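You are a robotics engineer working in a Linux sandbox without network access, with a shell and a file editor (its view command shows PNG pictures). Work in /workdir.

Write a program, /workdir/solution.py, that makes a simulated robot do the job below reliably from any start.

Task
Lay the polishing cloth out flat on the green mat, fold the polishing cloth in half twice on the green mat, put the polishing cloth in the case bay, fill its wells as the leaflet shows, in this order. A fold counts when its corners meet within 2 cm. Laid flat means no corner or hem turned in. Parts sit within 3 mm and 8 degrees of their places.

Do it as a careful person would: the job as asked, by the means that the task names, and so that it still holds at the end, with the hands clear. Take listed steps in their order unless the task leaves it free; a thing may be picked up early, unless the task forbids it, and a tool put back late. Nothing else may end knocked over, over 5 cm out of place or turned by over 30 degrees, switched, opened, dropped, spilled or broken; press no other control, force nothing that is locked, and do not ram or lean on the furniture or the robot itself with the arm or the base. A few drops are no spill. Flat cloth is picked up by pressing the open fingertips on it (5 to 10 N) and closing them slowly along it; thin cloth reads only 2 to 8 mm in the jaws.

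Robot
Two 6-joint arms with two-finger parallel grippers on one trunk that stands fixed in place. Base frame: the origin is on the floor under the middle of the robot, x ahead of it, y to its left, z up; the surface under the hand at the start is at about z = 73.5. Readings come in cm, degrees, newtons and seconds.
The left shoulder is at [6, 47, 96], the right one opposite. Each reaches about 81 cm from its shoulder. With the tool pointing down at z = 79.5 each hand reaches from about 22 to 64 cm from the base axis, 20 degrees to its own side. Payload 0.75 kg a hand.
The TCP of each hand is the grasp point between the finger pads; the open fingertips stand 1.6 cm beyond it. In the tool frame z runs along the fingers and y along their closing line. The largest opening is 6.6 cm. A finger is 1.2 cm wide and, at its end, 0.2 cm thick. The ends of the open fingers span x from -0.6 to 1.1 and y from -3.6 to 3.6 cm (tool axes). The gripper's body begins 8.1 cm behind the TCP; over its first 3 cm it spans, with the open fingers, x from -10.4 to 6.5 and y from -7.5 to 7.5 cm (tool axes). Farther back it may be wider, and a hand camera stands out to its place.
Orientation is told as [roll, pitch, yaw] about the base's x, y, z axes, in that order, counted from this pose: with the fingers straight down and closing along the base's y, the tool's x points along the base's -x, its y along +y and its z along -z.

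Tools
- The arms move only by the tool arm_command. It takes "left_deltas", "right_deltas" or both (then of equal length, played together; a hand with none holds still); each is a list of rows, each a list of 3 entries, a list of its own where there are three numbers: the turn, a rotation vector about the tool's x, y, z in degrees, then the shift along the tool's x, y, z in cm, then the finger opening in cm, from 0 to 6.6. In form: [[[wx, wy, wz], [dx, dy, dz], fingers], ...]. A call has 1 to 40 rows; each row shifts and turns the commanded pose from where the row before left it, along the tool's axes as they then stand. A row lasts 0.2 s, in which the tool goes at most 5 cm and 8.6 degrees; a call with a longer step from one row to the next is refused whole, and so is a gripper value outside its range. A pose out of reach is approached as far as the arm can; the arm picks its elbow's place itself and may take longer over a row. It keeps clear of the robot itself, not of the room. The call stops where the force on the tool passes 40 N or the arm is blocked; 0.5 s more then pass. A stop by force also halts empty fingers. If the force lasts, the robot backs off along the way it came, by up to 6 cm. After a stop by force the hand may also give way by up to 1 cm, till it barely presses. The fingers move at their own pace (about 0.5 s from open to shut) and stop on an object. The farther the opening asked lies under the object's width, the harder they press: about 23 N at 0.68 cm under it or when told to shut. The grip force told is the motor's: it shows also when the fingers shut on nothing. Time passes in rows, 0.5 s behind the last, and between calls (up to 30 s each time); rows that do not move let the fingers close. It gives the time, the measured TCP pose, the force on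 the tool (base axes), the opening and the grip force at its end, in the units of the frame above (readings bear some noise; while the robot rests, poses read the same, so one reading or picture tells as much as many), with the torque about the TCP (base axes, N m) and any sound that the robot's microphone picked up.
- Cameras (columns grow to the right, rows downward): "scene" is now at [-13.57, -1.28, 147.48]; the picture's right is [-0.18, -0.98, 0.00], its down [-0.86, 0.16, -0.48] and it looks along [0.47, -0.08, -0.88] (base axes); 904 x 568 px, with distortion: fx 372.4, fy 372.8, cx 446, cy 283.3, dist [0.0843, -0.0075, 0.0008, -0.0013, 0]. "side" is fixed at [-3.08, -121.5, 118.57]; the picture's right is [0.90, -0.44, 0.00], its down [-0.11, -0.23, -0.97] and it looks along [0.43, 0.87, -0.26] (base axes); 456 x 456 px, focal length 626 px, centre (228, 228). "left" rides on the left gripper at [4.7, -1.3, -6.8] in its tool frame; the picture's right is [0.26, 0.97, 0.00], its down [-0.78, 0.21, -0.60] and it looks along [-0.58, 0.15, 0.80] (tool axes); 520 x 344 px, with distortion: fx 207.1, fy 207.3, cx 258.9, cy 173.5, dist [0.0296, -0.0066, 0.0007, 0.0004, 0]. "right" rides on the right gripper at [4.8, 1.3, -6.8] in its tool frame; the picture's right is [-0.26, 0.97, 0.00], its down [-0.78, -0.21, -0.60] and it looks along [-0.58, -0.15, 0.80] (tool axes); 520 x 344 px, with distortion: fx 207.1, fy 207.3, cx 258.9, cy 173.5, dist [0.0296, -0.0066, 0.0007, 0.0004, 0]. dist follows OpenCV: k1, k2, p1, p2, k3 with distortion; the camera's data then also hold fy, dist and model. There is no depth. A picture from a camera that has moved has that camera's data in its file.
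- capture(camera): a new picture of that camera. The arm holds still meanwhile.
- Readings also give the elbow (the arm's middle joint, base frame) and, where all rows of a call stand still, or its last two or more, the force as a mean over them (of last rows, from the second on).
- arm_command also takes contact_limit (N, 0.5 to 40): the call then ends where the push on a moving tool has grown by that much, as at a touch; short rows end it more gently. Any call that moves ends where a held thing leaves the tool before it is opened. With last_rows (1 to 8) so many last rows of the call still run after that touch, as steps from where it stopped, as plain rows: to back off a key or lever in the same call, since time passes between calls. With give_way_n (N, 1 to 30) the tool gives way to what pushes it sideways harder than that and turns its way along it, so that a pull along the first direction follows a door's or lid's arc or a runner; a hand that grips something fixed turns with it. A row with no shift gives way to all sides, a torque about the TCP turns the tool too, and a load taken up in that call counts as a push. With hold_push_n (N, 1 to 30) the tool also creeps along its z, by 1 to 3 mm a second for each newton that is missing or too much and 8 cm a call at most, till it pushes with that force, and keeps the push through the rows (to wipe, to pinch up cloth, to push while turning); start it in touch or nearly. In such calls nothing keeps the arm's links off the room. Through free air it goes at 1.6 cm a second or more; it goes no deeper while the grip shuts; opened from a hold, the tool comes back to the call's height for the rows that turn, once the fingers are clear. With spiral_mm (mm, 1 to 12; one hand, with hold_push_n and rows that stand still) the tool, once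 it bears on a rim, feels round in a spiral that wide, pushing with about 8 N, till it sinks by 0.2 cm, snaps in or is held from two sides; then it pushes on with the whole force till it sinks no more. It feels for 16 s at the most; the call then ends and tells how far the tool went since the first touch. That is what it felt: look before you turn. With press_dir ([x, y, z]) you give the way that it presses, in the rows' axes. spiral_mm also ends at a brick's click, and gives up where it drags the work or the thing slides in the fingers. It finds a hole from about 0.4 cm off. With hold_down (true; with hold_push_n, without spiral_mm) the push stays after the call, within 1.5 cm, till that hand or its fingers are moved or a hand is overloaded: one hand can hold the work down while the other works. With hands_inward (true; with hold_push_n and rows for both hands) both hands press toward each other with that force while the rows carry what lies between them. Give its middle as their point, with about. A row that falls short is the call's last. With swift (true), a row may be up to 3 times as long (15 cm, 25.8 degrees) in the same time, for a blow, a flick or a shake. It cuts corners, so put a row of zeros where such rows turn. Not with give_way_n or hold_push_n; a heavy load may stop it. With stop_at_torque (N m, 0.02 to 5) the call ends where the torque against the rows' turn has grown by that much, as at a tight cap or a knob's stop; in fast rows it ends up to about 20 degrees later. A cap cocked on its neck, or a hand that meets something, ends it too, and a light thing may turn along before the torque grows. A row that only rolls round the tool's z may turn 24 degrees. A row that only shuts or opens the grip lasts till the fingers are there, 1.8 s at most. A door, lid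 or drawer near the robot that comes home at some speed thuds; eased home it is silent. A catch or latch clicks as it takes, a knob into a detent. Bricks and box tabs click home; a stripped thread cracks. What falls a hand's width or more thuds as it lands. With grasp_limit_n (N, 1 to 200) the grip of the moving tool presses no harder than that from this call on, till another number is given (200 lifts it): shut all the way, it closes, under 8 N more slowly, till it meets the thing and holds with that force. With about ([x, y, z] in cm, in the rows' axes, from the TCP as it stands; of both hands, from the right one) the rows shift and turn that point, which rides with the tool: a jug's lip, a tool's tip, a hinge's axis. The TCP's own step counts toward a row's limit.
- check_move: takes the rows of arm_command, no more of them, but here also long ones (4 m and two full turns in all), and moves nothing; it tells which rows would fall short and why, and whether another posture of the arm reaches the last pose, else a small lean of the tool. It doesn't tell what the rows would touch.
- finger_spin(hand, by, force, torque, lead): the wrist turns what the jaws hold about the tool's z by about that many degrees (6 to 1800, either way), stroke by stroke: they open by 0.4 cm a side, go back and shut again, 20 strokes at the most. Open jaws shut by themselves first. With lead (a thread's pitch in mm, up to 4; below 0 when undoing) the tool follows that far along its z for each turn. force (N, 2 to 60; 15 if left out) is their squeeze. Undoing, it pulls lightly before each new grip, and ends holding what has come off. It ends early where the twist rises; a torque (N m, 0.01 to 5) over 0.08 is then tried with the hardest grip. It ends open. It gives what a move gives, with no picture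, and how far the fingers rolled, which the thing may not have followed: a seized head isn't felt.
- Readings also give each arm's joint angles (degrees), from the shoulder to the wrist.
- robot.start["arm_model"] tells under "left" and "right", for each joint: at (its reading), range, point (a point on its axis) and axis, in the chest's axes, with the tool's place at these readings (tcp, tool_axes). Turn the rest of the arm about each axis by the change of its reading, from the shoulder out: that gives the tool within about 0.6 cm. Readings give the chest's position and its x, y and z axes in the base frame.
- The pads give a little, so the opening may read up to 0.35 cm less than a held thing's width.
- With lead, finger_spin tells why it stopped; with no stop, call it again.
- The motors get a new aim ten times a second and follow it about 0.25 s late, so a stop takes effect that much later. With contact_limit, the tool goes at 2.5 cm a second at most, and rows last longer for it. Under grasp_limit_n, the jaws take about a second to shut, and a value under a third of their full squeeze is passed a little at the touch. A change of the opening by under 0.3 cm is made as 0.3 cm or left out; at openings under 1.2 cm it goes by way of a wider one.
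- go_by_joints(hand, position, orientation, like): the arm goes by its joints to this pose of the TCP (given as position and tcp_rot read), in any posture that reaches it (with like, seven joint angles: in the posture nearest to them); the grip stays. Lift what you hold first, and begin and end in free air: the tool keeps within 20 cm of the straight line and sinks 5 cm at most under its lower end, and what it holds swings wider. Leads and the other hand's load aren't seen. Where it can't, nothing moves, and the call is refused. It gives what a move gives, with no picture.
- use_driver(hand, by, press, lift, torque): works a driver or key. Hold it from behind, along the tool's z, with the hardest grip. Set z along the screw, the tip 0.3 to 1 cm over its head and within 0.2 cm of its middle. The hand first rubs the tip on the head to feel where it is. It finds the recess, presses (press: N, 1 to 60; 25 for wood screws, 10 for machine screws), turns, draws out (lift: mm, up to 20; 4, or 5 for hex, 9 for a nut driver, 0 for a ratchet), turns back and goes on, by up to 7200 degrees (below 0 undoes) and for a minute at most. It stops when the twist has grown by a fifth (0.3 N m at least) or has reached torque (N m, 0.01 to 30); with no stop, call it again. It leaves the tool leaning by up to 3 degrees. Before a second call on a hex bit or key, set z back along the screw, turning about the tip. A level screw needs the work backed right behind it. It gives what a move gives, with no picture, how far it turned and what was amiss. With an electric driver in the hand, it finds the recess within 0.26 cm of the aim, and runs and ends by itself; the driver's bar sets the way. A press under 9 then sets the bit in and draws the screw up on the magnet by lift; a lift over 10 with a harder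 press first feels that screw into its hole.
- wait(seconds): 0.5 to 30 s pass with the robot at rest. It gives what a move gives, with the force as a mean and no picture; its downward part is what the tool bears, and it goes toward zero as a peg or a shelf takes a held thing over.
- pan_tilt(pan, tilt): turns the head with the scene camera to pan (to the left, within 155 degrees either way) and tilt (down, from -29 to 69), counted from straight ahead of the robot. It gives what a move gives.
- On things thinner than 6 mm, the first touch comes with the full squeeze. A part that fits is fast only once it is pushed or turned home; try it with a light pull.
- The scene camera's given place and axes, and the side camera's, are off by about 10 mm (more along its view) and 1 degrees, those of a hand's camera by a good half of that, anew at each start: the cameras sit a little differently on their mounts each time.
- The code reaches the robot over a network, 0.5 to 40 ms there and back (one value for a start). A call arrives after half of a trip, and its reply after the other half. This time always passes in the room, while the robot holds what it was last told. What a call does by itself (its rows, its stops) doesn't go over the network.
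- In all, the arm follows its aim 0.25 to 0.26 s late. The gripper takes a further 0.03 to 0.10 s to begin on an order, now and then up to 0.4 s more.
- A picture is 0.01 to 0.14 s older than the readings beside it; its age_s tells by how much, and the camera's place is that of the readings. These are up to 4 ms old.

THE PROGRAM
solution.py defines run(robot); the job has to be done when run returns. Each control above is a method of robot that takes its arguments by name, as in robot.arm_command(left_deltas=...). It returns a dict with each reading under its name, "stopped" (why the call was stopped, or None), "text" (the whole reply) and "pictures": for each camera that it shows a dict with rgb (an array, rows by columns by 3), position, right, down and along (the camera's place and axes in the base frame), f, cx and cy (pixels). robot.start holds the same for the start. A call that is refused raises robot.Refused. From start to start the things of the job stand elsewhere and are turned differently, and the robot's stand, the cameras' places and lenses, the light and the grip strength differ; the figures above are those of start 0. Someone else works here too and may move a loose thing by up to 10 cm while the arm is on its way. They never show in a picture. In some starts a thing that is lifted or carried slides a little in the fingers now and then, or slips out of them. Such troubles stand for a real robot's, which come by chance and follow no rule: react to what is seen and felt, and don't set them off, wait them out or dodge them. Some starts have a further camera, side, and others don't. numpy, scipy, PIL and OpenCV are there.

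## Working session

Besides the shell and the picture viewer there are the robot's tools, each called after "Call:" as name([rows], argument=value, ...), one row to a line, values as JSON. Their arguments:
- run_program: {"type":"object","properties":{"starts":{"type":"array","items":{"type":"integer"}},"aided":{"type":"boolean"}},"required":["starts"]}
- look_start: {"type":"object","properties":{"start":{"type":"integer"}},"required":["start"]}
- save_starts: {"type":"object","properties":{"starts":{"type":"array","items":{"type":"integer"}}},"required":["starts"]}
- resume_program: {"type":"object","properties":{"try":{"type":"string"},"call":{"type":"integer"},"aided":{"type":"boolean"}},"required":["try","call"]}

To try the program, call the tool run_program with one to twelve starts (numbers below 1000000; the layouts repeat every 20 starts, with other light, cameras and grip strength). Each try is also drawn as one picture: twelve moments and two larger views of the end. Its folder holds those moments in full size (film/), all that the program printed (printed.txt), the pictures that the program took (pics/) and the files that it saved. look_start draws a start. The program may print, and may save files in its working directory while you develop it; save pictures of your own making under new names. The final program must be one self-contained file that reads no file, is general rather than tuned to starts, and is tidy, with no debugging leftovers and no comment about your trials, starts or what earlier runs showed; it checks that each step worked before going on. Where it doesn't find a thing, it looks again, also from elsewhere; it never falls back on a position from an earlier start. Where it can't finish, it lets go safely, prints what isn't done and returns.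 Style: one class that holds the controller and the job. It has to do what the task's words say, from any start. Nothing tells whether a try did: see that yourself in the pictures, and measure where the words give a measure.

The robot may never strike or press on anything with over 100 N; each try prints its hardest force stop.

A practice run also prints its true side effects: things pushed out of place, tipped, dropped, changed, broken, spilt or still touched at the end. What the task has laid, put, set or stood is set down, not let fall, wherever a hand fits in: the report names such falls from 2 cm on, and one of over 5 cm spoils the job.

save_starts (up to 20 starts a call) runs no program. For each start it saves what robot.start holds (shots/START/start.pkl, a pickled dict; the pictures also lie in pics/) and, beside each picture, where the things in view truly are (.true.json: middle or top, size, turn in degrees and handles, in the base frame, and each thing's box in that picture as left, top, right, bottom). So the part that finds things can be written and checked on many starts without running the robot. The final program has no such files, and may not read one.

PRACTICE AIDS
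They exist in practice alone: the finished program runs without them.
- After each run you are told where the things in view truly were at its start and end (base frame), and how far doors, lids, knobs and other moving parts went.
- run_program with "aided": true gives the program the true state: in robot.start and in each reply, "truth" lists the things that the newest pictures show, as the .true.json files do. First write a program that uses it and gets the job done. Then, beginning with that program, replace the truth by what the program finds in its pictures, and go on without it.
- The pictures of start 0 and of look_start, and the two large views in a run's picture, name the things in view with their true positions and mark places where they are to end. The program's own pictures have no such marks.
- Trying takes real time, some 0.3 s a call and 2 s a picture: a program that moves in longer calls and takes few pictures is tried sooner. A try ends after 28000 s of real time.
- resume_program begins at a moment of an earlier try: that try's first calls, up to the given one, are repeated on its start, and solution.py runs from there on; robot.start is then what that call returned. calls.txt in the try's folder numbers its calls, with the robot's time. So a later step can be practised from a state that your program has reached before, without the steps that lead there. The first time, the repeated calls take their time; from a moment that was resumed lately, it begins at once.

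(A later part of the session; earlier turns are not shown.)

```bash
cd /workdir; cat tmp/exp_i.py | head -120; for d in runs/113_start*; do echo == $d; grep -a -E "TRUE (strip|hung|tail)|pinch" $d/log.txt | tail -8 | cut -c1-210; done | head -130
```

```text
exec(open('/workdir/tmp/exp_d.py').read().split('class Y')[0])
VAR={}
class Z(X):
    LIMIT=215
    def pairs(s):
        c=truth(s); return None if c is None else (c-s.mat)[s.order]
    def trace(s,tag,hands):
        if tag=='pinch' and getattr(s,'inF2',0): print('R p',*['%.2f'%s.reading[h+'_opening'] for h in hands])
        super().trace(tag,hands)
    def layer_left(s,corner):
        hand='right'; s.grip({hand:[0]}); op=s.reading[hand+'_opening']; r=super().layer_left(corner); s.shot(hand,'%d pinch %.2f'%(START,op),half=150)
        c=s.pairs(); p=s.pose(hand)[0]-s.mat
        ok=c is None or "mock" in os.getcwd() or (c[:2,2].min()>p[2]-2 and norm(c[:2]-p).max()<3.2)
        print('R both',ok,'%.2f'%op); print('held',None if c is None else (c[:2]-p).round(1).tolist()); return not ok
    def peek(s,tag):
        if tag in('hung','tail','over','laid','free'):
            if tag in('over','laid','free'): s.shot('right','%d %s %.2f'%(START,tag,s.reading['right_opening']),half=150)
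            if tag=='hung': s.side('hung%d'%s.k)
            if tag in('hung','tail','laid'): s.snap(tag); c=s.corners(); c=None if c is None else (c-s.mat)[s.order]
            else: c=s.pairs()
            print('TRUE',tag,None if c is None else c.round(2).tolist(),(s.pose('right')[0]-s.mat).round(2),s.reading['right_opening'])
            if tag=='tail' and c is not None: print('R tail',(c[3]-c[2]).round(1),'held %.1f'%norm(c[0]-c[1]))
    def do_cloth(s):
        s.INSET,s.HANG=VAR.get(START,(1.3,32))
        sight=s.lay_flat(0); s.LIMIT=1e9; s.fold_heading=-90; sight=s.attempt(s.fold_once,sight); s.inF2=1
        c=s.corners(); o=np.argsort(c[:,1]); s.order=np.r_[o[:2][np.argsort(c[o[:2],2])],o[2:][np.argsort(c[o[2:],2])]]; print('TRUE strip',(c-s.mat)[s.order].round(2).tolist())
        print('R var',s.INSET,s.HANG,'gaps %.1f %.1f'%(norm(c[o[0]]-c[o[1]]),norm(c[o[2]]-c[o[3]])))
        if 415<sight['area']<465: sight=s.attempt(s.fold_again,sight); print('TRUE end',(s.corners()-s.mat)[s.order].round(2).tolist())
        s.inF2=0
        if 200<sight['area']<260: sight=s.attempt(s.stow_cloth,sight,2.0); print('TRUE bay',(s.corners()-s.mat)[s.order].round(2).tolist()); s.is_in_bay(sight) and s.corners_meet()
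        return False
def run(robot):
    s=Dev(robot); s.__class__=Z
    try: s.work()
    except Timeout: print('R timeout')
    except Exception: print(traceback.format_exc())
    finally: s.held=None; s.look_away()
for i,k in enumerate([740,742,744,746,747,750,751,753,756,757,758,759]): VAR[k]=((1.1,1.5,2.0)[i%3],(32,28)[i%2])
== runs/113_start740
TRUE strip [[-4.3, -15.0, 0.3], [-4.2, -15.6, 0.5], [9.7, 10.5, 0.1], [9.7, 10.8, 0.2]]
[138] pinch t=180.3 | l at [-14.8  -8.1   1.4] lag [-0.2 -0.7  1.2] yaw -45 lean 31 F [0.4, -0.2, -5.0] op 0.29 gf 24.4 | r at [ -5.6 -14.3   1.1] lag [0.8 0.1 1.5] yaw 106 lean 7 F [-0.3, 0.9, -5.5] op 0.26 gf
TRUE hung [[-21.0, -12.0, 30.7], [-21.5, -12.2, 31.4], [-19.7, -5.1, 1.9], [-17.3, -11.5, 5.5]] [-20.42 -11.46  30.63] 0.26
TRUE tail [[3.3, -12.2, 6.3], [2.7, -12.5, 6.9], [-15.8, -4.8, 0.1], [-9.1, -12.3, 0.1]] [  3.86 -11.55   6.36] 0.26
TRUE hung [[-21.0, -12.1, 30.6], [-21.5, -12.3, 31.4], [-20.9, -4.5, 2.0], [-16.6, -12.0, 5.8]] [-20.45 -11.62  30.67] 0.26
TRUE tail [[3.4, -12.3, 6.2], [2.7, -12.7, 6.9], [-15.6, -4.8, 0.1], [-8.6, -12.3, 0.1]] [  3.85 -11.65   6.39] 0.26
TRUE hung [[-21.2, -12.0, 30.6], [-21.7, -12.2, 31.5], [-21.1, -4.0, 2.0], [-16.5, -11.8, 5.8]] [-20.64 -11.52  30.71] 0.26
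TRUE tail [[3.4, -12.2, 6.1], [2.8, -12.5, 6.9], [-16.4, -4.9, 0.1], [-9.7, -12.7, 0.4]] [  3.91 -11.57   6.35] 0.26
== runs/113_start742
[145] pinch t=187.1 | l at [-15.3  -8.3   2. ] lag [ 0.1 -0.1  0.6] yaw -48 lean 31 F [4.5, -4.4, -6.5] op 0.21 gf 33.0 | r at [ -5.4 -13.1   1.4] lag [ 1.4 -0.5  1.2] yaw 105 lean 8 F [4.7, 8.8, -6.0] op 0.6 g
TRUE hung [[-21.8, -16.2, 27.0], [-21.9, -16.1, 28.8], [-17.7, -18.9, 0.6], [-17.5, -19.7, 2.4]] [-20.74 -15.65  27.48] 0.6
TRUE tail [[3.3, -16.4, 7.1], [2.9, -16.4, 8.7], [-15.6, -19.0, 0.1], [-13.1, -20.2, -0.1]] [  4.11 -15.61   7.26] 0.55
TRUE hung [[-21.7, -16.4, 26.7], [-21.7, -16.1, 28.4], [-18.6, -17.5, 0.0], [-18.2, -18.0, 1.3]] [-20.78 -15.79  27.02] 0.58
TRUE tail [[3.3, -16.3, 7.1], [3.3, -16.3, 9.0], [-15.3, -19.1, 0.0], [-13.3, -19.9, -0.1]] [  4.03 -15.63   7.25] 0.22
TRUE hung [[-21.7, -16.3, 26.8], [-21.5, -16.1, 28.9], [-18.9, -17.9, 0.0], [-18.8, -18.3, 1.4]] [-20.86 -15.78  27.15] 0.22
TRUE tail [[3.3, -16.2, 7.3], [3.2, -16.2, 9.4], [-15.0, -19.2, 0.0], [-13.1, -20.2, -0.1]] [  4.03 -15.56   7.47] 0.22
[210] pinch t=266.2 | r at [ -1.8 -12.1   1.7] lag [ 0.5 -0.1  1. ] yaw 94 lean 9 F [8.8, 10.0, -5.2] op 0.0 gf 25.7
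== runs/113_start744
TRUE strip [[-3.4, -14.8, 0.1], [-3.5, -15.6, 0.6], [7.1, 12.2, 0.1], [7.2, 12.0, 0.9]]
[139] pinch t=185.7 | l at [-15.9  -8.8   1.6] lag [-0.3 -0.4  1. ] yaw -18 lean 36 F [3.6, -9.3, -6.5] op 0.22 gf 33.3 | r at [ -5.1 -13.7   1.2] lag [0.6 0.2 1.4] yaw 111 lean 2 F [5.5, 6.3, -5.7] op 0.25 gf 
TRUE hung [[-21.3, -8.6, 30.9], [-22.4, -9.5, 31.7], [-19.4, -9.1, 4.2], [-17.8, -12.8, 8.2]] [-20.74  -7.67  30.84] 0.2
TRUE tail [[3.3, -8.1, 6.8], [2.1, -9.1, 7.0], [-12.0, -8.0, 0.1], [-2.7, -11.8, 0.4]] [ 3.52 -7.74  7.08] 0.2
TRUE hung [[-21.4, -8.8, 30.7], [-22.5, -9.6, 31.5], [-20.5, -8.4, 4.0], [-18.5, -13.0, 8.1]] [-20.83  -7.84  30.68] 0.2
TRUE tail [[3.8, -8.2, 6.7], [2.5, -9.2, 6.9], [-11.7, -9.3, 0.1], [-5.8, -13.3, 0.4]] [ 3.97 -7.86  6.92] 0.2
TRUE hung [[-21.3, -8.6, 30.6], [-22.4, -9.5, 31.4], [-20.0, -8.3, 3.9], [-18.7, -12.9, 8.0]] [-20.74  -7.69  30.61] 0.2
TRUE tail [[3.9, -8.0, 6.7], [2.7, -9.1, 6.9], [-11.6, -9.6, 0.1], [-5.7, -13.8, 0.5]] [ 4.09 -7.72  6.91] 0.2
== runs/113_start746
[139] pinch t=184.4 | l at [-15.   -8.9   1.5] lag [-1.  -0.7  1.1] yaw -44 lean 31 F [4.1, -1.8, -6.6] op 0.38 gf 11.4 | r at [ -6.  -14.2   1.4] lag [ 1.2 -0.1  1.2] yaw 106 lean 7 F [-1.5, 0.6, -5.2] op 0.24
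TRUE hung [[-22.2, -14.1, 27.7], [-22.0, -14.1, 28.1], [-17.1, -15.6, 1.0], [-16.5, -17.6, 2.6]] [-20.8  -13.11  27.4 ] 0.24
TRUE tail [[2.1, -14.2, 6.9], [2.3, -14.2, 7.4], [-16.1, -14.8, 0.6], [-9.3, -15.4, 0.1]] [  3.79 -13.35   6.64] 0.22
TRUE hung [[-22.2, -14.2, 27.3], [-22.0, -14.2, 27.7], [-17.6, -14.7, 0.4], [-15.5, -16.7, 2.7]] [-20.8  -13.22  27.02] 0.24
TRUE tail [[2.0, -14.2, 7.0], [2.2, -14.2, 7.5], [-16.2, -15.1, 0.9], [-11.0, -16.6, 0.1]] [  3.58 -13.41   6.63] 0.22
TRUE hung [[-22.1, -14.3, 27.6], [-21.8, -14.3, 28.0], [-19.1, -15.6, 0.7], [-16.8, -17.3, 3.4]] [-20.67 -13.33  27.32] 0.22
TRUE tail [[2.1, -14.3, 7.1], [2.3, -14.3, 7.6], [-16.3, -15.1, 0.6], [-11.2, -16.9, 0.1]] [  3.74 -13.45   6.74] 0.22
[204] pinch t=254.1 | r at [-2.8 -9.8  1.1] lag [0.4 0.1 1.6] yaw 93 lean 2 F [9.5, 11.8, -4.7] op 0.17 gf 33.0
== runs/113_start747
TRUE strip [[-4.2, -15.3, 0.1], [-3.9, -15.5, 0.8], [7.9, 11.5, 0.1], [8.1, 11.6, 0.3]]
[138] pinch t=184.9 | l at [-14.2  -9.2   1.4] lag [-0.6 -0.6  1.2] yaw -28 lean 37 F [-0.4, 4.1, -2.3] op 0.25 gf 28.7 | r at [ -5.2 -14.3   1.5] lag [0.8 0.3 1.1] yaw 114 lean 2 F [0.9, 1.3, -6.9] op 0.25 gf 
TRUE hung [[-21.4, -6.6, 31.1], [-21.7, -6.7, 32.5], [-16.3, -6.5, 5.2], [-14.6, -8.3, 7.2]] [-20.56  -6.02  30.97] 0.22
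TRUE tail [[2.6, -6.5, 6.6], [1.9, -6.9, 7.8], [-11.4, -4.7, 0.1], [-5.8, -7.4, 0.2]] [ 3.51 -6.05  6.64] 0.22
TRUE hung [[-21.4, -6.6, 31.0], [-21.7, -6.7, 32.4], [-18.2, -5.4, 5.0], [-17.7, -7.6, 7.1]] [-20.56  -6.02  30.86] 0.22
TRUE tail [[2.8, -6.4, 6.6], [2.1, -6.8, 7.9], [-11.0, -6.2, 0.1], [-7.4, -8.4, 0.3]] [ 3.74 -6.    6.68] 0.22
TRUE hung [[-21.3, -6.6, 30.8], [-21.7, -6.7, 32.2], [-18.2, -5.0, 4.8], [-18.0, -7.2, 6.8]] [-20.5   -6.08  30.71] 0.22
TRUE tail [[2.8, -6.4, 6.4], [2.1, -6.7, 7.6], [-10.7, -6.3, 0.1], [-7.5, -8.5, 0.3]] [ 3.75 -5.99  6.41] 0.22
== runs/113_start750
[170] pinch t=218.4 | r at [ -6.3 -13.2   1. ] lag [ 1.6 -0.1  1.6] yaw 85 lean 2 F [-6.8, -3.1, -2.2] op 0.28 gf 15.3
[192] pinch t=236.5 | r at [ -6.3 -13.1   0.9] lag [ 1.4 -0.3  1.7] yaw 85 lean 2 F [2.8, 11.3, -3.4] op 0.4 gf 4.7
TRUE hung [[-21.7, -16.1, 27.7], [-23.1, -16.9, 28.3], [-19.4, -18.0, 0.5], [-21.4, -20.0, 5.0]] [-20.58 -15.67  26.98] 0.4
TRUE tail [[3.1, -16.2, 7.0], [1.6, -17.1, 7.3], [-14.8, -14.8, 0.1], [-7.4, -19.7, 2.9]] [  3.91 -15.76   6.75] 0.38
TRUE hung [[-21.8, -16.1, 27.5], [-23.2, -17.0, 28.2], [-21.2, -15.9, 0.2], [-21.9, -17.6, 4.6]] [-20.77 -15.69  26.79] 0.41
TRUE tail [[3.2, -16.3, 7.0], [1.7, -17.3, 7.2], [-14.5, -15.6, 0.2], [-10.1, -16.6, 1.7]] [  4.01 -15.91   6.72] 0.38
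TRUE hung [[-21.7, -16.2, 27.5], [-23.1, -17.1, 28.2], [-23.1, -15.2, 0.4], [-22.8, -16.0, 4.8]] [-20.64 -15.78  26.87] 0.4
TRUE tail [[3.1, -16.2, 6.9], [1.9, -17.6, 7.2], [-15.2, -14.8, 0.1], [-9.2, -15.8, 0.5]] [  3.8  -15.72   6.66] 0.22
== runs/113_start751
TRUE strip [[-5.0, -14.8, 0.1], [-4.8, -15.1, 0.6], [10.9, 9.6, 0.1], [10.9, 9.9, 0.3]]
[201] pinch t=254.1 | l at [-15.9  -7.7   1.8] lag [ 0.2 -0.1  0.8] yaw -58 lean 31 F [3.8, -5.2, -6.0] op 0.33 gf 7.3 | r at [ -6.3 -14.1   1.3] lag [1.  0.3 1.3] yaw 108 lean 4 F [7.7, 9.6, -5.8] op 0.33 gf 1
TRUE hung [[-21.9, -16.2, 28.8], [-22.8, -16.9, 30.6], [-21.1, -7.6, 3.2], [-20.3, -9.9, 4.3]] [-21.42 -15.9   28.98] 0.3
TRUE tail [[2.2, -16.5, 4.1], [0.9, -17.5, 5.4], [-15.4, -10.5, 0.1], [-11.1, -13.3, 0.4]] [  2.6  -16.32   4.31] 0.3
TRUE hung [[-21.6, -16.5, 28.7], [-22.5, -17.1, 30.5], [-21.1, -8.4, 2.9], [-19.9, -11.3, 4.0]] [-21.16 -16.15  28.87] 0.3
TRUE tail [[2.1, -16.5, 4.3], [0.8, -17.5, 5.7], [-16.1, -9.8, 0.1], [-12.1, -12.9, 0.4]] [  2.43 -16.28   4.54] 0.3
TRUE hung [[-21.6, -16.5, 28.6], [-22.6, -17.1, 30.4], [-21.2, -8.0, 3.0], [-20.1, -10.9, 4.0]] [-21.21 -16.17  28.83] 0.3
TRUE tail [[2.3, -16.6, 4.4], [1.0, -17.6, 5.8], [-16.3, -9.5, 0.1], [-12.0, -12.7, 0.5]] [  2.61 -16.44   4.64] 0.3
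== runs/113_start753
TRUE strip [[-5.1, -15.2, 0.1], [-5.0, -15.6, 0.6], [10.7, 9.5, 0.1], [10.8, 9.6, 0.4]]
[200] pinch t=254.1 | l at [-14.5  -7.7   1.8] lag [-0.8 -0.4  0.8] yaw -27 lean 32 F [4.9, -5.0, -7.3] op 0.23 gf 32.6 | r at [ -6.8 -13.3   0.9] lag [ 1.4 -0.5  1.7] yaw 95 lean 3 F [-3.2, 1.1, -4.3] op 0.29 
TRUE hung [[-22.5, -15.8, 27.1], [-23.4, -15.6, 26.8], [-18.9, -16.9, 1.2], [-19.7, -18.6, 2.9]] [-21.07 -14.68  26.3 ] 0.26
TRUE tail [[2.4, -16.4, 6.3], [1.6, -16.1, 5.9], [-13.0, -18.7, 0.1], [-10.9, -20.6, 1.6]] [  3.68 -15.13   6.05] 0.26
TRUE hung [[-22.3, -15.9, 27.0], [-23.2, -15.7, 26.7], [-20.6, -17.4, 1.2], [-21.6, -18.4, 3.0]] [-20.84 -14.78  26.16] 0.26
TRUE tail [[2.4, -16.4, 6.3], [1.6, -16.2, 5.9], [-12.6, -18.8, 0.1], [-10.6, -20.3, 1.5]] [  3.72 -15.21   6.06] 0.26
TRUE hung [[-22.4, -15.9, 27.0], [-23.3, -15.8, 26.7], [-20.1, -17.7, 1.2], [-21.2, -18.7, 3.1]] [-20.9  -14.86  26.2 ] 0.26
TRUE tail [[2.3, -16.4, 6.5], [1.5, -16.2, 6.1], [-12.9, -18.6, 0.1], [-10.8, -20.4, 1.4]] [  3.67 -15.2    6.23] 0.26
== runs/113_start756
[148] pinch t=190.9 | l at [-14.2  -9.2   1.3] lag [-0.7 -1.1  1.3] yaw -56 lean 37 F [2.1, 1.2, -6.4] op 0.19 gf 24.3 | r at [ -6.  -14.    0.8] lag [0.8 0.3 1.8] yaw 109 lean 7 F [4.8, 5.9, -5.9] op 0.42 gf 4
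TRUE hung [[-21.8, -13.3, 31.9], [-21.4, -12.7, 31.4], [-19.3, -12.9, 3.9], [-17.9, -15.7, 7.1]] [-20.33 -12.21  30.85] 0.42
TRUE tail [[2.5, -13.5, 7.5], [2.9, -12.8, 7.1], [-14.2, -11.7, 0.1], [-9.3, -15.4, 0.5]] [  3.93 -12.32   6.44] 0.42
TRUE hung [[-21.3, -13.4, 31.6], [-21.1, -12.9, 30.9], [-20.5, -12.2, 3.2], [-17.9, -15.3, 6.8]] [-20.17 -12.42  30.28] 0.38
TRUE tail [[2.8, -13.5, 7.6], [3.1, -12.9, 7.2], [-13.9, -12.1, 0.1], [-8.5, -16.1, 0.8]] [  4.02 -12.36   6.44] 0.4
TRUE hung [[-21.2, -13.5, 31.6], [-21.0, -13.0, 30.9], [-21.1, -11.9, 3.3], [-17.3, -15.3, 6.9]] [-20.17 -12.56  30.32] 0.38
TRUE tail [[2.9, -13.6, 7.5], [3.2, -12.9, 7.0], [-14.5, -12.6, 0.1], [-7.6, -16.3, 0.4]] [  4.1  -12.46   6.32] 0.38
[214] pinch t=263.0 | r at [ 0.6 -9.1  0.5] lag [0.7 0.5 2.4] yaw 88 lean 22 F [6.0, 5.3, -4.4] op 0.17 gf 29.0
== runs/113_start757
[82] pinch t=94.7 | l at [-0.2 11.9  1.7] lag [ 0.  -0.3  0.9] yaw 40 lean 1 F [7.2, -4.2, -4.7] op 0.31 gf 11.6
[123] pinch t=149.7 | l at [-11.3   2.9   1.9] lag [ 0.  -0.1  0.7] yaw 12 lean 1 F [6.4, -7.4, -5.5] op 0.07 gf 27.5 | r at [  9.6 -14.3   1.3] lag [ 0.6 -0.   1.3] yaw 91 lean 30 F [18.2, 10.4, -6.1] op 0.24 
[177] pinch t=218.8 | l at [-2.1 13.8  2.1] lag [0.  0.1 0.6] yaw -103 lean 0 F [7.4, -5.3, -5.1] op 0.22 gf 27.9 | r at [ -2.9 -13.    1.5] lag [ 0.8 -0.1  1.2] yaw 78 lean 1 F [4.9, 6.2, -6.3] op 0.24 gf 28.5
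TRUE strip [[-5.5, -16.0, 0.1], [-4.8, -15.1, 0.7], [9.6, 9.8, 0.2], [10.0, 10.5, 0.3]]
[208] pinch t=264.9 | l at [-14.1  -8.4   1.3] lag [-0.3 -0.8  1.3] yaw -22 lean 32 F [0.1, 0.1, -5.2] op 0.72 gf 17.8 | r at [ -6.3 -14.4   1.9] lag [ 0.5 -0.1  0.7] yaw 95 lean 7 F [8.3, 9.5, -4.7] op 0.24 gf
TRUE hung [[-21.5, -15.7, 28.1], [-20.4, -14.8, 29.5], [-18.3, -16.8, 1.5], [-15.9, -15.2, 1.0]] [-20.59 -14.75  27.72] 0.22
TRUE tail [[3.1, -15.8, 7.4], [4.1, -14.9, 8.8], [-14.4, -14.7, 0.2], [-14.0, -14.4, 0.1]] [  4.02 -14.84   7.06] 0.22
[259] pinch t=317.4 | r at [-1.9 -8.6  1. ] lag [0.8 0.3 1.8] yaw 92 lean 5 F [-0.2, -0.4, -0.9] op 0.0 gf 22.1
== runs/113_start758
TRUE strip [[-3.6, -14.9, 0.1], [-3.1, -14.5, 0.8], [8.5, 11.8, 0.1], [7.4, 13.5, 0.2]]
[180] pinch t=235.0 | l at [-14.5  -8.6   1.6] lag [-0.4 -0.6  1. ] yaw -48 lean 37 F [4.1, -7.0, -6.5] op 0.23 gf 29.5 | r at [ -5.  -13.5   1.3] lag [0.9 0.  1.3] yaw 116 lean 2 F [-0.2, 2.0, -6.1] op 0.21 gf
TRUE hung [[-21.2, -9.6, 30.9], [-21.6, -9.6, 32.8], [-18.9, -8.5, 4.2], [-16.8, -10.4, 6.0]] [-20.55  -9.06  30.96] 0.21
TRUE tail [[3.7, -9.1, 7.0], [2.9, -9.6, 8.6], [-11.4, -8.2, 0.1], [-8.5, -10.9, 0.4]] [ 4.05 -8.32  7.23] 0.21
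TRUE hung [[-21.3, -9.7, 31.2], [-21.7, -9.8, 33.0], [-20.0, -8.3, 4.4], [-18.5, -10.7, 6.2]] [-20.66  -9.19  31.18] 0.21
TRUE tail [[3.7, -9.3, 7.0], [2.9, -9.9, 8.7], [-11.8, -9.1, 0.1], [-9.5, -11.5, 0.1]] [ 3.99 -8.59  7.28] 0.21
TRUE hung [[-20.9, -9.5, 31.0], [-21.3, -9.6, 32.9], [-19.6, -7.9, 4.2], [-18.3, -10.4, 6.1]] [-20.26  -9.02  31.1 ] 0.21
TRUE tail [[3.7, -9.1, 7.0], [2.9, -9.7, 8.6], [-10.9, -10.0, 0.1], [-8.5, -12.1, 0.1]] [ 4.04 -8.39  7.29] 0.21
== runs/113_start759
TRUE strip [[-4.5, -13.2, 0.1], [-3.9, -15.4, 0.6], [8.6, 11.8, 0.1], [9.1, 11.1, 0.2]]
[135] pinch t=183.2 | l at [-14.2  -8.1   1.3] lag [-0.5 -0.8  1.3] yaw -24 lean 37 F [1.7, -3.8, -6.4] op 0.21 gf 2.9 | r at [ -4.9 -13.6   1.1] lag [0.6 0.2 1.5] yaw 111 lean 2 F [2.6, 3.6, -5.3] op 0.27 gf 7
TRUE hung [[-20.2, -11.2, 27.1], [-20.3, -11.2, 27.4], [-17.7, -14.6, 1.2], [-17.7, -15.0, 4.4]] [-20.15 -11.45  27.33] 0.26
TRUE tail [[3.9, -11.5, 6.9], [3.7, -11.5, 7.1], [-14.0, -12.1, 0.1], [-8.1, -16.9, 0.9]] [  4.05 -11.54   6.72] 0.26
TRUE hung [[-20.4, -11.4, 27.0], [-20.4, -11.3, 27.3], [-20.0, -13.6, 0.9], [-20.7, -14.4, 4.4]] [-20.3  -11.6   27.22] 0.26
TRUE tail [[3.7, -11.6, 6.6], [3.6, -11.6, 6.9], [-14.4, -12.3, 0.1], [-9.6, -16.9, 0.4]] [  3.95 -11.61   6.53] 0.26
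TRUE hung [[-20.1, -11.4, 26.9], [-20.2, -11.4, 27.1], [-20.6, -13.5, 0.8], [-20.6, -14.3, 4.2]] [-20.07 -11.63  27.08] 0.26
TRUE tail [[4.1, -11.5, 7.1], [4.0, -11.5, 7.3], [-14.3, -12.5, 0.1], [-9.5, -17.4, 0.9]] [  4.26 -11.57   6.91] 0.26
```

```bash
cd /workdir; cat src/10_arms.py; sed -n 1,174p src/00_head.py
```

```text
    # ------------------------------------------------------------------ arms

    def read_tcp(self, hand):
        angles = self.reading[hand + "_tcp_rot"]
        axes = Rotation.from_euler("xyz", angles, degrees=True).as_matrix() @ TOOL_DOWN
        return np.array(self.reading[hand + "_position"], float), axes

    def arm_plane(self, hand, point, axes):
        """The turn into the arm's upright plane, and a key for how near two postures are."""
        wrist = point - HAND * axes[:, 2]
        return turn(UP * heading(wrist - self.shoulder[hand])), np.r_[point, wrist]

    def arm_error(self, hand, point, axes):
        """Shift and turn from a read pose to the true one, smoothed over all sightings but the last."""
        if not self.arm_errors[hand]:
            return np.zeros(3), np.eye(3)
        plane, key = self.arm_plane(hand, point, axes)
        keys, errors = (np.array(column) for column in zip(*self.arm_errors[hand][-40:]))

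        def likeness(a):
            return 4 + np.exp(-(norm(a - keys) / 45) ** 2) + 0.05 * np.exp(-(norm(a - keys) / 20) ** 2)

        noise = np.diag([0.1] * (len(keys) - 1) + [0.001])
        error = likeness(key) @ np.linalg.solve(likeness(keys[:, None]) + noise, errors)
        return plane @ error[:3], turn(plane @ error[3:])

    def note_arm_error(self, hand, read, true):
        plane, key = self.arm_plane(hand, *read)
        error = np.r_[plane.T @ (true[0] - read[0]), plane.T @ rotvec(true[1] @ read[1].T)]
        self.arm_errors[hand].append((key, error))

    def true_pose(self, hand, point, axes):
        shift, rotation = self.arm_error(hand, point, axes)
        return point + shift, rotation @ axes

    def tcp_for(self, hand, point, axes):
        read = point, axes
        for _ in range(3):
            shift, rotation = self.arm_error(hand, *read)
            read = point - shift, rotation.T @ axes
        return read[0] - read[1] @ TIP, read[1]

    def pose(self, hand):
        """Where the fingertips are."""
        point, axes = self.read_tcp(hand)
        return self.true_pose(hand, point + axes @ TIP, axes)

    def aim(self, hand):
        """Where the fingertips are told to be."""
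        point, axes = self.command[hand]
        return self.true_pose(hand, point + axes @ TIP, axes)

    def reaches(self, hand, point, axes, margin=2.4):
        """Whether the arm gets there, margin within its limits and with the gripper's body over the table."""
        if max(point[2], MAT_Z) + (BODY_CORNERS @ axes[2]).min() < MAT_Z + 0.3:
            return False
        shift, rotation = self.arm_error(hand, point, axes)
        point, axes = point - shift, rotation.T @ axes
        wrist = point - axes @ TIP - HAND * axes[:, 2] - self.shoulder[hand]
        span, out = norm(wrist), norm(wrist[:2])
        if not 16 < span < UPPER_ARM + FOREARM - margin or (point[0] < TRUNK_X and point[2] < TABLE_Z + 9):
            return False
        rise = np.arctan2(out, wrist[2]) - np.arccos((UPPER_ARM ** 2 + span ** 2 - FOREARM ** 2)
                                                     / (2 * UPPER_ARM * span))
        elbow = UPPER_ARM * (toward(heading(wrist)) * np.sin(rise) + UP * np.cos(rise))
        forearm = unit(wrist - elbow)
        bent_down = np.cross(forearm, axes[:, 2]) @ toward(heading(wrist) + 90)
        return np.degrees(rise) < 81.3 - margin and bent_down > 0.3 and forearm @ axes[:, 2] > -0.5

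    @staticmethod
    def gripper_boxes(opening):
        fingers = np.array([[[-half, opening / 2, top], [half, opening / 2 + thick, top + 1.65]]
                            for half, thick, top in ((1.1, 0.9, -1.65), (1.6, 1.6, -3.3), (2.1, 2.3, -4.95), (2.6, 3, -6.6))])
        return np.concatenate([BODY, fingers])

    def off_gripper(self, points, pose, opening):
        """How far each of the points is from a gripper in this pose."""
        boxes, local = self.gripper_boxes(opening), (points - pose[0]) @ pose[1]
        local[:, 1] = np.abs(local[:, 1])
        return norm(np.maximum(np.maximum(boxes[:, :1] - local, local - boxes[:, 1:]), 0)).min(0)

    def clearance(self, point, axes, opening=OPEN, ignore=()):
        """How far the gripper stays from the parts and, unless it works on one of them (ignore), the case."""
        balls = [np.r_[foot + axis * z, radius] for name, (foot, axis) in self.places.items() if name not in ignore
                 for low, high, radius, _ in PARTS[name]["bands"] for z in np.linspace(low + radius / 3, high - radius / 3, 3)]
        if self.case is not None and not ignore:
            rim = [(x, y) for x in np.arange(-9, 9.1, 1.2) for y in (-13, -10.5, -8, -5.6, 14)]
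            rim += [(x, y) for x in (-9.8, 9.8) for y in np.arange(-5, 13, 1.2)]
            balls += [np.r_[self.in_case(x, y, CASE_Z - 0.8), 1] for x, y in rim]
        if not balls:
            return np.inf
        balls = np.array(balls)
        return (self.off_gripper(balls[:, :3], (point, axes), opening) - balls[:, 3]).min()

    def hands_apart(self, left, right):
        """How far the two grippers stay from each other in these poses."""
        shares = np.stack(np.meshgrid(*[np.linspace(0, 1, 5)] * 3), -1).reshape(-1, 1, 3)
        points = (BODY[:, 0] + shares * (BODY[:, 1] - BODY[:, 0])).reshape(-1, 3)
        return min(self.off_gripper(a[0] + points @ a[1].T, b, 4).min() for a, b in ((left, right), (right, left)))

    def bearing(self, hand, point):
        return heading(point - self.shoulder[hand])

    def leaning(self, hand, point, yaw=None, wish=0):
        """Tool axes with this yaw that lean away from the shoulder as near to the wish as the reach allows; or None.

        High over the table they lean a little more, since a stretched arm reads its friction as a great force.
        """
        out = self.bearing(hand, point)

        def axes(lean):
            return turn(toward(out - 90) * lean) @ tool_axes(out if yaw is None else yaw)

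        for lean in np.r_[np.arange(wish, 85, 2), np.arange(wish - 2, -1, -2)]:
            if self.reaches(hand, point, axes(lean)):
                for _ in range(int(np.clip(point[2] - MAT_Z - 4, 0, 5))):
                    lean += 2 * (not self.reaches(hand, point, axes(lean), 5) and self.reaches(hand, point, axes(lean + 2)))
                return axes(lean)
        return None

    @staticmethod
    def rows_between(start, end, step):
        """Rows that lead the hands together from start to end; each is {hand: (TCP point, axes, opening)}."""
        turns = {h: rotvec(start[h][1].T @ end[h][1]) for h in end}
        count = max(max(norm(end[h][0] - start[h][0]) / step, norm(turns[h]) / 8.3) for h in end)
        count = max(1, int(np.ceil(count)))
        return [{h: (start[h][0] + (end[h][0] - start[h][0]) * f, start[h][1] @ turn(turns[h] * f), end[h][2]) for h in end}
                for f in np.arange(1, count + 1) / count]

    def present_row(self, hands):
        return {h: self.command[h] + (self.opening[h],) for h in hands}

    def route(self, ways, step=4.0):
        """Rows through the waypoints; each is {hand: (point, axes, opening)}, with None for no change."""
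        rows = [self.present_row([h for way in ways for h in way])]
        for way in ways:
            goal = dict(rows[-1])
            for h, (point, axes, opening) in way.items():
                pose = goal[h][:2] if point is None else self.tcp_for(h, point, axes)
                goal[h] = pose + (goal[h][2] if opening is None else opening,)
            rows += self.rows_between(rows[-1], goal, step)
        return rows[1:]

    def holds(self, hand):
        return self.opening[hand] == 0 and self.reading[hand + "_opening"] > 0.015

    def play(self, rows, **options):
        """Send the rows; False if the robot stopped on the way.

        It also stops for its own friction, and where fingertips leave cloth that they only pressed on;
        then the rows are taken up again.
        """
        holding, false_stops = list(filter(self.holds, HANDS)), 0
        while rows:
            passed = [self.present_row(rows[0])] + rows[:40]
            deltas = {h + "_deltas": [[rotvec(a[h][1].T @ b[h][1]).tolist(), (a[h][1].T @ (b[h][0] - a[h][0])).tolist(),
                                       float(b[h][2])] for a, b in zip(passed, passed[1:])] for h in rows[0]}
            lags = {h: self.command[h][0] - self.read_tcp(h)[0] for h in rows[0]}
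            self.reading = self.robot.arm_command(**deltas, **options)
            stop = self.reading["stopped"] or "".join(line for line in self.reading["text"].splitlines() if "short by" in line)
            found = re.search(r"row (\d+)", stop)
            last = min(int(found.group(1)) if found else 40, len(passed) - 1)
            for h, (point, axes, self.opening[h]) in passed[last].items():
                self.command[h] = (point, axes)
            if "now the measured one" in stop:
                self.command = {h: self.read_tcp(h) for h in HANDS}
            elif stop:
                for h in lags:
                    self.place_command(h, [row[h] for row in passed[:last + 1]], h + " hand out of reach" in stop, lags[h])
            rows = rows[last:]
            if stop:
                false_stops += 1
                harmless = "left the tool" in stop or ("passed its limit" in stop and self.way_is_free(passed[last]))
                if not harmless or false_stops > 6 or not all(map(self.holds, holding)):
                    return False
                rows = self.rows_between(self.present_row(lags), passed[last], 1.2) + rows
        return True

    def way_is_free(self, row):
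        """Whether the hands touch nothing, with this row leading through the air or up from the table."""
        poses = {h: self.pose(h) for h in HANDS}
        rises = {h: row[h][0][2] - self.read_tcp(h)[0][2] for h in row}
        return (not self.held and self.hands_apart(*poses.values()) > 1
                and all((rise > 0.5 or poses[h][0][2] + min(rise, 0) > MAT_Z + 4)
                        and self.clearance(*poses[h], self.opening[h]) > 0.5 for h, rise in rises.items()))

    def place_command(self, hand, passed, short, lag):
        """After a stop the command lies on the rows' line, as far as the tool got, unless the arm fell short."""
        point, axes = self.read_tcp(hand)
        best = np.inf
        for a, b in zip(passed, passed[1:]):
            for f in np.linspace(0, 1, 11):
                pose = (a[0] + (b[0] - a[0]) * f, a[1] @ turn(rotvec(a[1].T @ b[1]) * f))
                miss = norm(pose[0] - point) + 0.05 * norm(rotvec(pose[1].T @ axes))
                if miss < best:
                    best, self.command[hand] = miss, pose
        if best > 2.5 or short:
            self.command[hand] = (point + lag, axes)

    def move(self, hand, point, axes=None, opening=None, step=4.0, rest=0, **options):
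        axes = self.aim(hand)[1] if axes is None else axes
        ways = [{hand: (point, axes, opening)}] + [{hand: (None, None, None)}] * rest
        return self.play(self.route(ways, step), **options)

    def steer(self, goals, **options):
        """One step to {hand: (point, axes)} that also makes up for how far the hand trails."""
        way = {}
        for h, (point, axes) in goals.items():
            (at, turned), (aim, aimed) = self.pose(h), self.aim(h)
            lag, twist = aim - at, rotvec(aimed @ turned.T)
            way[h] = (point + lag / max(1, norm(lag) / 2.5), turn(twist / max(1, norm(twist) / 7)) @ axes, None)
        return self.play(self.route([way], 1.5), **options)

    def station(self, hand, point=None, axes=None):
        """A pose, by default the present aim, as (point, yaw, least lean) with the yaw as the wrist counts it."""
        if point is None:
            point, axes = self.aim(hand)
        out = self.bearing(hand, point)
        return point, out + wrap(yaw_of(axes) - out), lean_of(axes)

    def ways_along(self, stations, step=4.6):
        """Waypoints through a list of {hand: station} that lean as the reach needs; None if out of reach."""
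        ways = []
        for start, end in zip(stations, stations[1:]):
            count = int(max(max(norm(end[h][0] - start[h][0]) / step, abs(end[h][1] - start[h][1]) / 24) for h in end)) + 1
            for f in np.arange(1, count + 1) / count:
                ways.append({})
                for h in end:
                    point, yaw, least = (u + (v - u) * f for u, v in zip(start[h], end[h]))
                    ways[-1][h] = (point, self.leaning(h, point, yaw, least), None)
                    if ways[-1][h][1] is None:
                        return None
        return ways

    def room_along(self, stations):
        """The least clearance on the way through these stations; far below zero if they are out of reach."""
        ways = self.ways_along(stations[:1] + stations)
        return -99 if ways is None else min(self.clearance(*way[h][:2], 3) for way in ways for h in way)

    def carry(self, stations, step=2.5, **options):
        """Take the hands together from where they are through a list of {hand: station}."""
        ways = self.ways_along([{h: self.station(h) for h in stations[0]}] + stations, step)
        return ways is not None and self.play(self.route(ways, 4.95), **options)

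    def approach(self, poses, opening):
        """Go over everything on the table to {hand: (point, axes)}."""
        start = {h: self.station(h) for h in poses}
        end = {h: self.station(h, *poses[h]) for h in poses}
        stations = [start]
        if any(norm((end[h][0] - start[h][0])[:2]) > 6 or abs(end[h][1] - start[h][1]) > 30 for h in poses):
            stations += [{h: (at_height(p, max(p[2], TRAVEL_Z)), yaw, lean) for h, (p, yaw, lean) in place.items()}
                         for place in (start, end)]
        ways = (self.ways_along(stations) or []) + [{h: poses[h] + (None,) for h in poses}]
        ways = [{h: way[h][:2] + (opening,) for h in way} for way in ways]
        return self.play(self.route(ways + [{h: (None, None, None) for h in poses}], 4.8))

    def grip(self, openings, **options):
        """Work the fingers through {hand: openings} with the arms still."""
        count = max(len(o) for o in openings.values())
        return self.play([{h: self.command[h] + (o[min(i, len(o) - 1)],) for h, o in openings.items()}
                          for i in range(count)], **options)

    def parking(self, hand):
        return self.shoulder[hand] + vec(18, 0, 8), tool_axes(-10 * SIDE[hand])

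    def park(self, *hands):
        """Raise the hands, then draw them back beside the shoulders."""
        hands, opening = hands or HANDS, None if self.held else OPEN
        if "left" in hands and self.hands_apart(*map(self.pose, HANDS)) < 5:
            self.move("left", self.aim("left")[0] + vec(0, 12, 3))
        if not self.approach({h: self.parking(h) for h in hands}, opening):
            for h in 2 * hands:
                point = self.pose(h)[0]
                self.move(h, point + UP * 2 - toward(self.bearing(h, point)) * 6 * (point[2] > TABLE_Z + 1.5))
                self.approach({h: self.parking(h)}, opening)
        for h in hands:
            if norm(self.pose(h)[0] - self.aim(h)[0]) > 2:
                self.command[h] = self.read_tcp(h)
                self.approach({h: self.parking(h)}, opening)
"""Lay out and fold a polishing cloth, put it in its case and fill the case's wells.

Lengths are in cm and angles in degrees, in the robot's base frame. A pose is
(point, axes) of the middle between the fingertips, where it truly is.
"""
import re
from itertools import permutations, product, takewhile

import cv2
import numpy as np
from scipy.optimize import least_squares
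from scipy.spatial.transform import Rotation

HANDS = ("left", "right")
SIDE = {"left": 1, "right": -1}
OTHER = {"left": "right", "right": "left"}
UP = np.array([0.0, 0.0, 1.0])
TOOL_DOWN = np.diag([-1.0, 1.0, -1.0])
TIP = np.array([0.4, 0.0, 1.6])     # the fingertips, from the TCP in tool axes
UPPER_ARM, FOREARM, HAND = 30.6, 30.0, 20.0
TRUNK_X = 23.5                      # near the table the hands keep this far ahead of the robot's middle
OPEN = 6.6
BODY = np.array([                   # boxes round the gripper, in tool axes from the fingertips
    [[-3.4, -7.5, -10.1], [2.6, 7.5, -6.6]],
    [[-10.8, -2.5, -14.6], [2.6, 2.5, -9.7]],
    [[2.6, -3.5, -11.0], [6.3, 3.5, -7.9]],
    [[-4.5, -4.5, -23.0], [4.5, 4.5, -10.0]]])
BODY_CORNERS = np.array([[box[i, 0], box[j, 1], box[k, 2]] for box in BODY for i, j, k in np.ndindex(2, 2, 2)])

TABLE_Z = 73.5
MAT_Z = 73.7
TRAVEL_Z = 88.0                     # fingertips at this height clear all that stands on the table
TABLE_EDGE, TABLE_END = 24.0, 38.0  # from the mat's middle toward the robot, and to the left
MAT = 37.0                          # side of the green mat
CLOTH = 30.0                        # side of the cloth
INSET, TIP_INSET = 1.1, 0.65        # how far from its tip a corner is pinched: to drag, and to hang a hem flat
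ROUNDS = 12                         # how often the cloth is laid out and folded at the most
LAYINGS = 30                        # how often it is taken up in one round to get it flat
CASE_Z = 75.7                       # top of the case's block of wells
FLOOR_Z = 73.9                      # floor of the wells and the bay
WELL_DEPTH = 1.68                   # below the chamfer
BAY = np.array([0.0, 5.0, 0.0])     # the bay's middle, in the case's axes

# The parts in the leaflet's order. well: x, y and radius in the case's axes; grip: the fingertips' height
# over the foot; bands: (bottom, top, radius, colour) from the foot up; rings: (height, radius, half the arc)
# of the edges that the camera of the holding hand sees.
PARTS = {
    "dust blower": {
        "well": (7.2, -12.1, 1.27), "grip": 3.5,
        "bands": ((0, 3.4, 1.2, "red"), (3.4, 5.7, 1.8, "red"), (5.7, 8.8, 0.3, None))},
    "lens spray": {
        "well": (7.2, -7.1, 1.47), "grip": 3.6,
        "bands": ((0, 2.8, 1.4, None), (2.8, 6.4, 1.4, "cool"), (6.4, 8.8, 0.9, "blue")),
        "rings": ((0, 1.4, 70), (2.37, 1.41, 70), (5.0, 1.41, 60), (6.26, 0.94, 80), (8.8, 0.8, 180))},
    "dusting brush": {
        "well": (1.82, -12.1, 1.02), "grip": 2.8,
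        "bands": ((0, 4.0, 0.95, "dark"), (4.0, 5.3, 0.8, None), (5.3, 7.2, 0.95, "brown")),
        "rings": ((0, 0.95, 70), (4.1, 0.8, 70), (5.3, 0.74, 70), (7.2, 0.68, 180))},
    "swab tube": {
        "well": (1.82, -7.1, 1.17), "grip": 4.2,
        "bands": ((0, 2.2, 1.1, None), (2.2, 4.9, 1.1, "dark"), (4.9, 6.5, 1.1, None), (6.5, 7.6, 1.15, "yellow")),
        "rings": ((0, 1.1, 70), (2.53, 1.11, 70), (5.1, 1.11, 60), (6.35, 1.16, 60), (7.55, 1.17, 180))},
    "grease pot": {
        "well": (-2.58, -9.6, 1.88), "grip": 2.1,
        "bands": ((0, 2.6, 1.78, None), (2.6, 3.6, 1.85, "slate")),
        "rings": ((0, 1.8, 60), (2.6, 1.86, 60), (3.6, 1.85, 180))},
    "green filter": {
        "well": (-7.2, -12.1, 1.69), "grip": 1.9,
        "bands": ((0, 3.2, 1.6, "green"),), "rings": ((0, 1.6, 60), (3.2, 1.6, 180))},
    "red filter": {
        "well": (-7.2, -7.1, 1.69), "grip": 1.9,
        "bands": ((0, 3.2, 1.6, "red"),), "rings": ((0, 1.6, 60), (3.2, 1.6, 180))}}

BLOWER = (  # the outlines of the held dust blower's stem, bulb and nozzle, as (height, radius)
    ((0, 1.21), (0.05, 1.26), (2.5, 1.26)),
    ((2.5, 1.36), (3.2, 1.76), (4.2, 1.94), (5.2, 1.78), (5.7, 1.48), (6.2, 1.13), (7, 0.35)),
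    ((7, 0.32), (8.68, 0.32), (8.8, 0.2)))
BULB, SQUEEZE = 4.4, 0.835          # the height of the bulb's middle, and how much narrower the pads make it

STEPS = ["lay the cloth flat", "fold it twice", "put it in the bay"] + ["seat the " + name for name in PARTS]


def vec(*values):
    return np.array(values, float)


def norm(v):
    return np.linalg.norm(v, axis=-1)


def unit(v):
    return v / np.maximum(norm(v), 1e-9)[..., None]


def turn(rotvec):
    return Rotation.from_rotvec(rotvec, degrees=True).as_matrix()


def rotvec(matrix):
    return Rotation.from_matrix(matrix).as_rotvec(degrees=True)


def heading(v):
    return np.degrees(np.arctan2(v[1], v[0]))


def toward(angle):
    return vec(np.cos(np.radians(angle)), np.sin(np.radians(angle)), 0)


def wrap(angle, period=360.0):
    return (angle + period / 2) % period - period / 2


def above(value, limit, width):
    """A soft test: 0 well under the limit, 1 well over it."""
    return np.clip((value - limit) / width + 0.5, 0, 1)


def at_height(point, z):
    return vec(point[0], point[1], z)


def grid(half_x, half_y, step):
    """Level offsets round the origin."""
    x, y = np.meshgrid(*(np.arange(-half, half + step / 2, step) for half in (half_x, half_y)))
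    return np.stack([x.ravel(), y.ravel(), np.zeros(x.size)], -1)


def yaw_of(axes):
    """The yaw of a tool once it is stood upright the shortest way."""
    upright = turn(unit(np.cross(axes[:, 2], -UP)) * lean_of(axes)) @ axes
    return heading(-upright[:, 0])


def lean_of(axes):
    return np.degrees(np.arccos(np.clip(-axes[2, 2], -1, 1)))


def tool_axes(yaw, lean=0.0):
    """Fingers down, leaning forward along yaw, closing level and across it."""
    return turn(UP * yaw) @ turn(vec(0, -lean, 0)) @ TOOL_DOWN


class Job:
    """The controller and the job."""

    def __init__(self, robot):
        self.robot = robot
        self.reading = robot.start
        self.shoulder = {h: np.add(robot.start["arm_model"][h]["point"][1], robot.start["chest position"])
                         for h in HANDS}
        self.command = {h: self.read_tcp(h) for h in HANDS}
        self.opening = {h: OPEN for h in HANDS}
        self.arm_errors = {h: [] for h in HANDS}
        self.told_mount, self.mount = {}, {}
        for h in HANDS:
            camera = self.camera_of(robot.start["pictures"][h])
            point, axes = self.command[h]
            self.told_mount[h] = (axes.T @ (camera["at"] - point) - TIP, axes.T @ camera["axes"])
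            self.mount[h] = self.told_mount[h]
        self.gains = {name: np.ones(3) for name in HANDS + ("scene",)}
        self.head_error, self.gaze, self.glancing = np.zeros(6), None, False
        self.mat, self.mat_axes = None, np.eye(3)
        self.grip_turn = {h: 0 for h in HANDS}
        self.grip_doubt = {h: np.inf for h in HANDS}
        self.let_go_at, self.tried = [], []
        self.line, self.fold_heading, self.lenience = None, 0, 0
        self.held, self.lean = None, 0
        self.case, self.case_axes = None, np.eye(3)
        self.places = {}
        self.seated = []
        self.done = []
```

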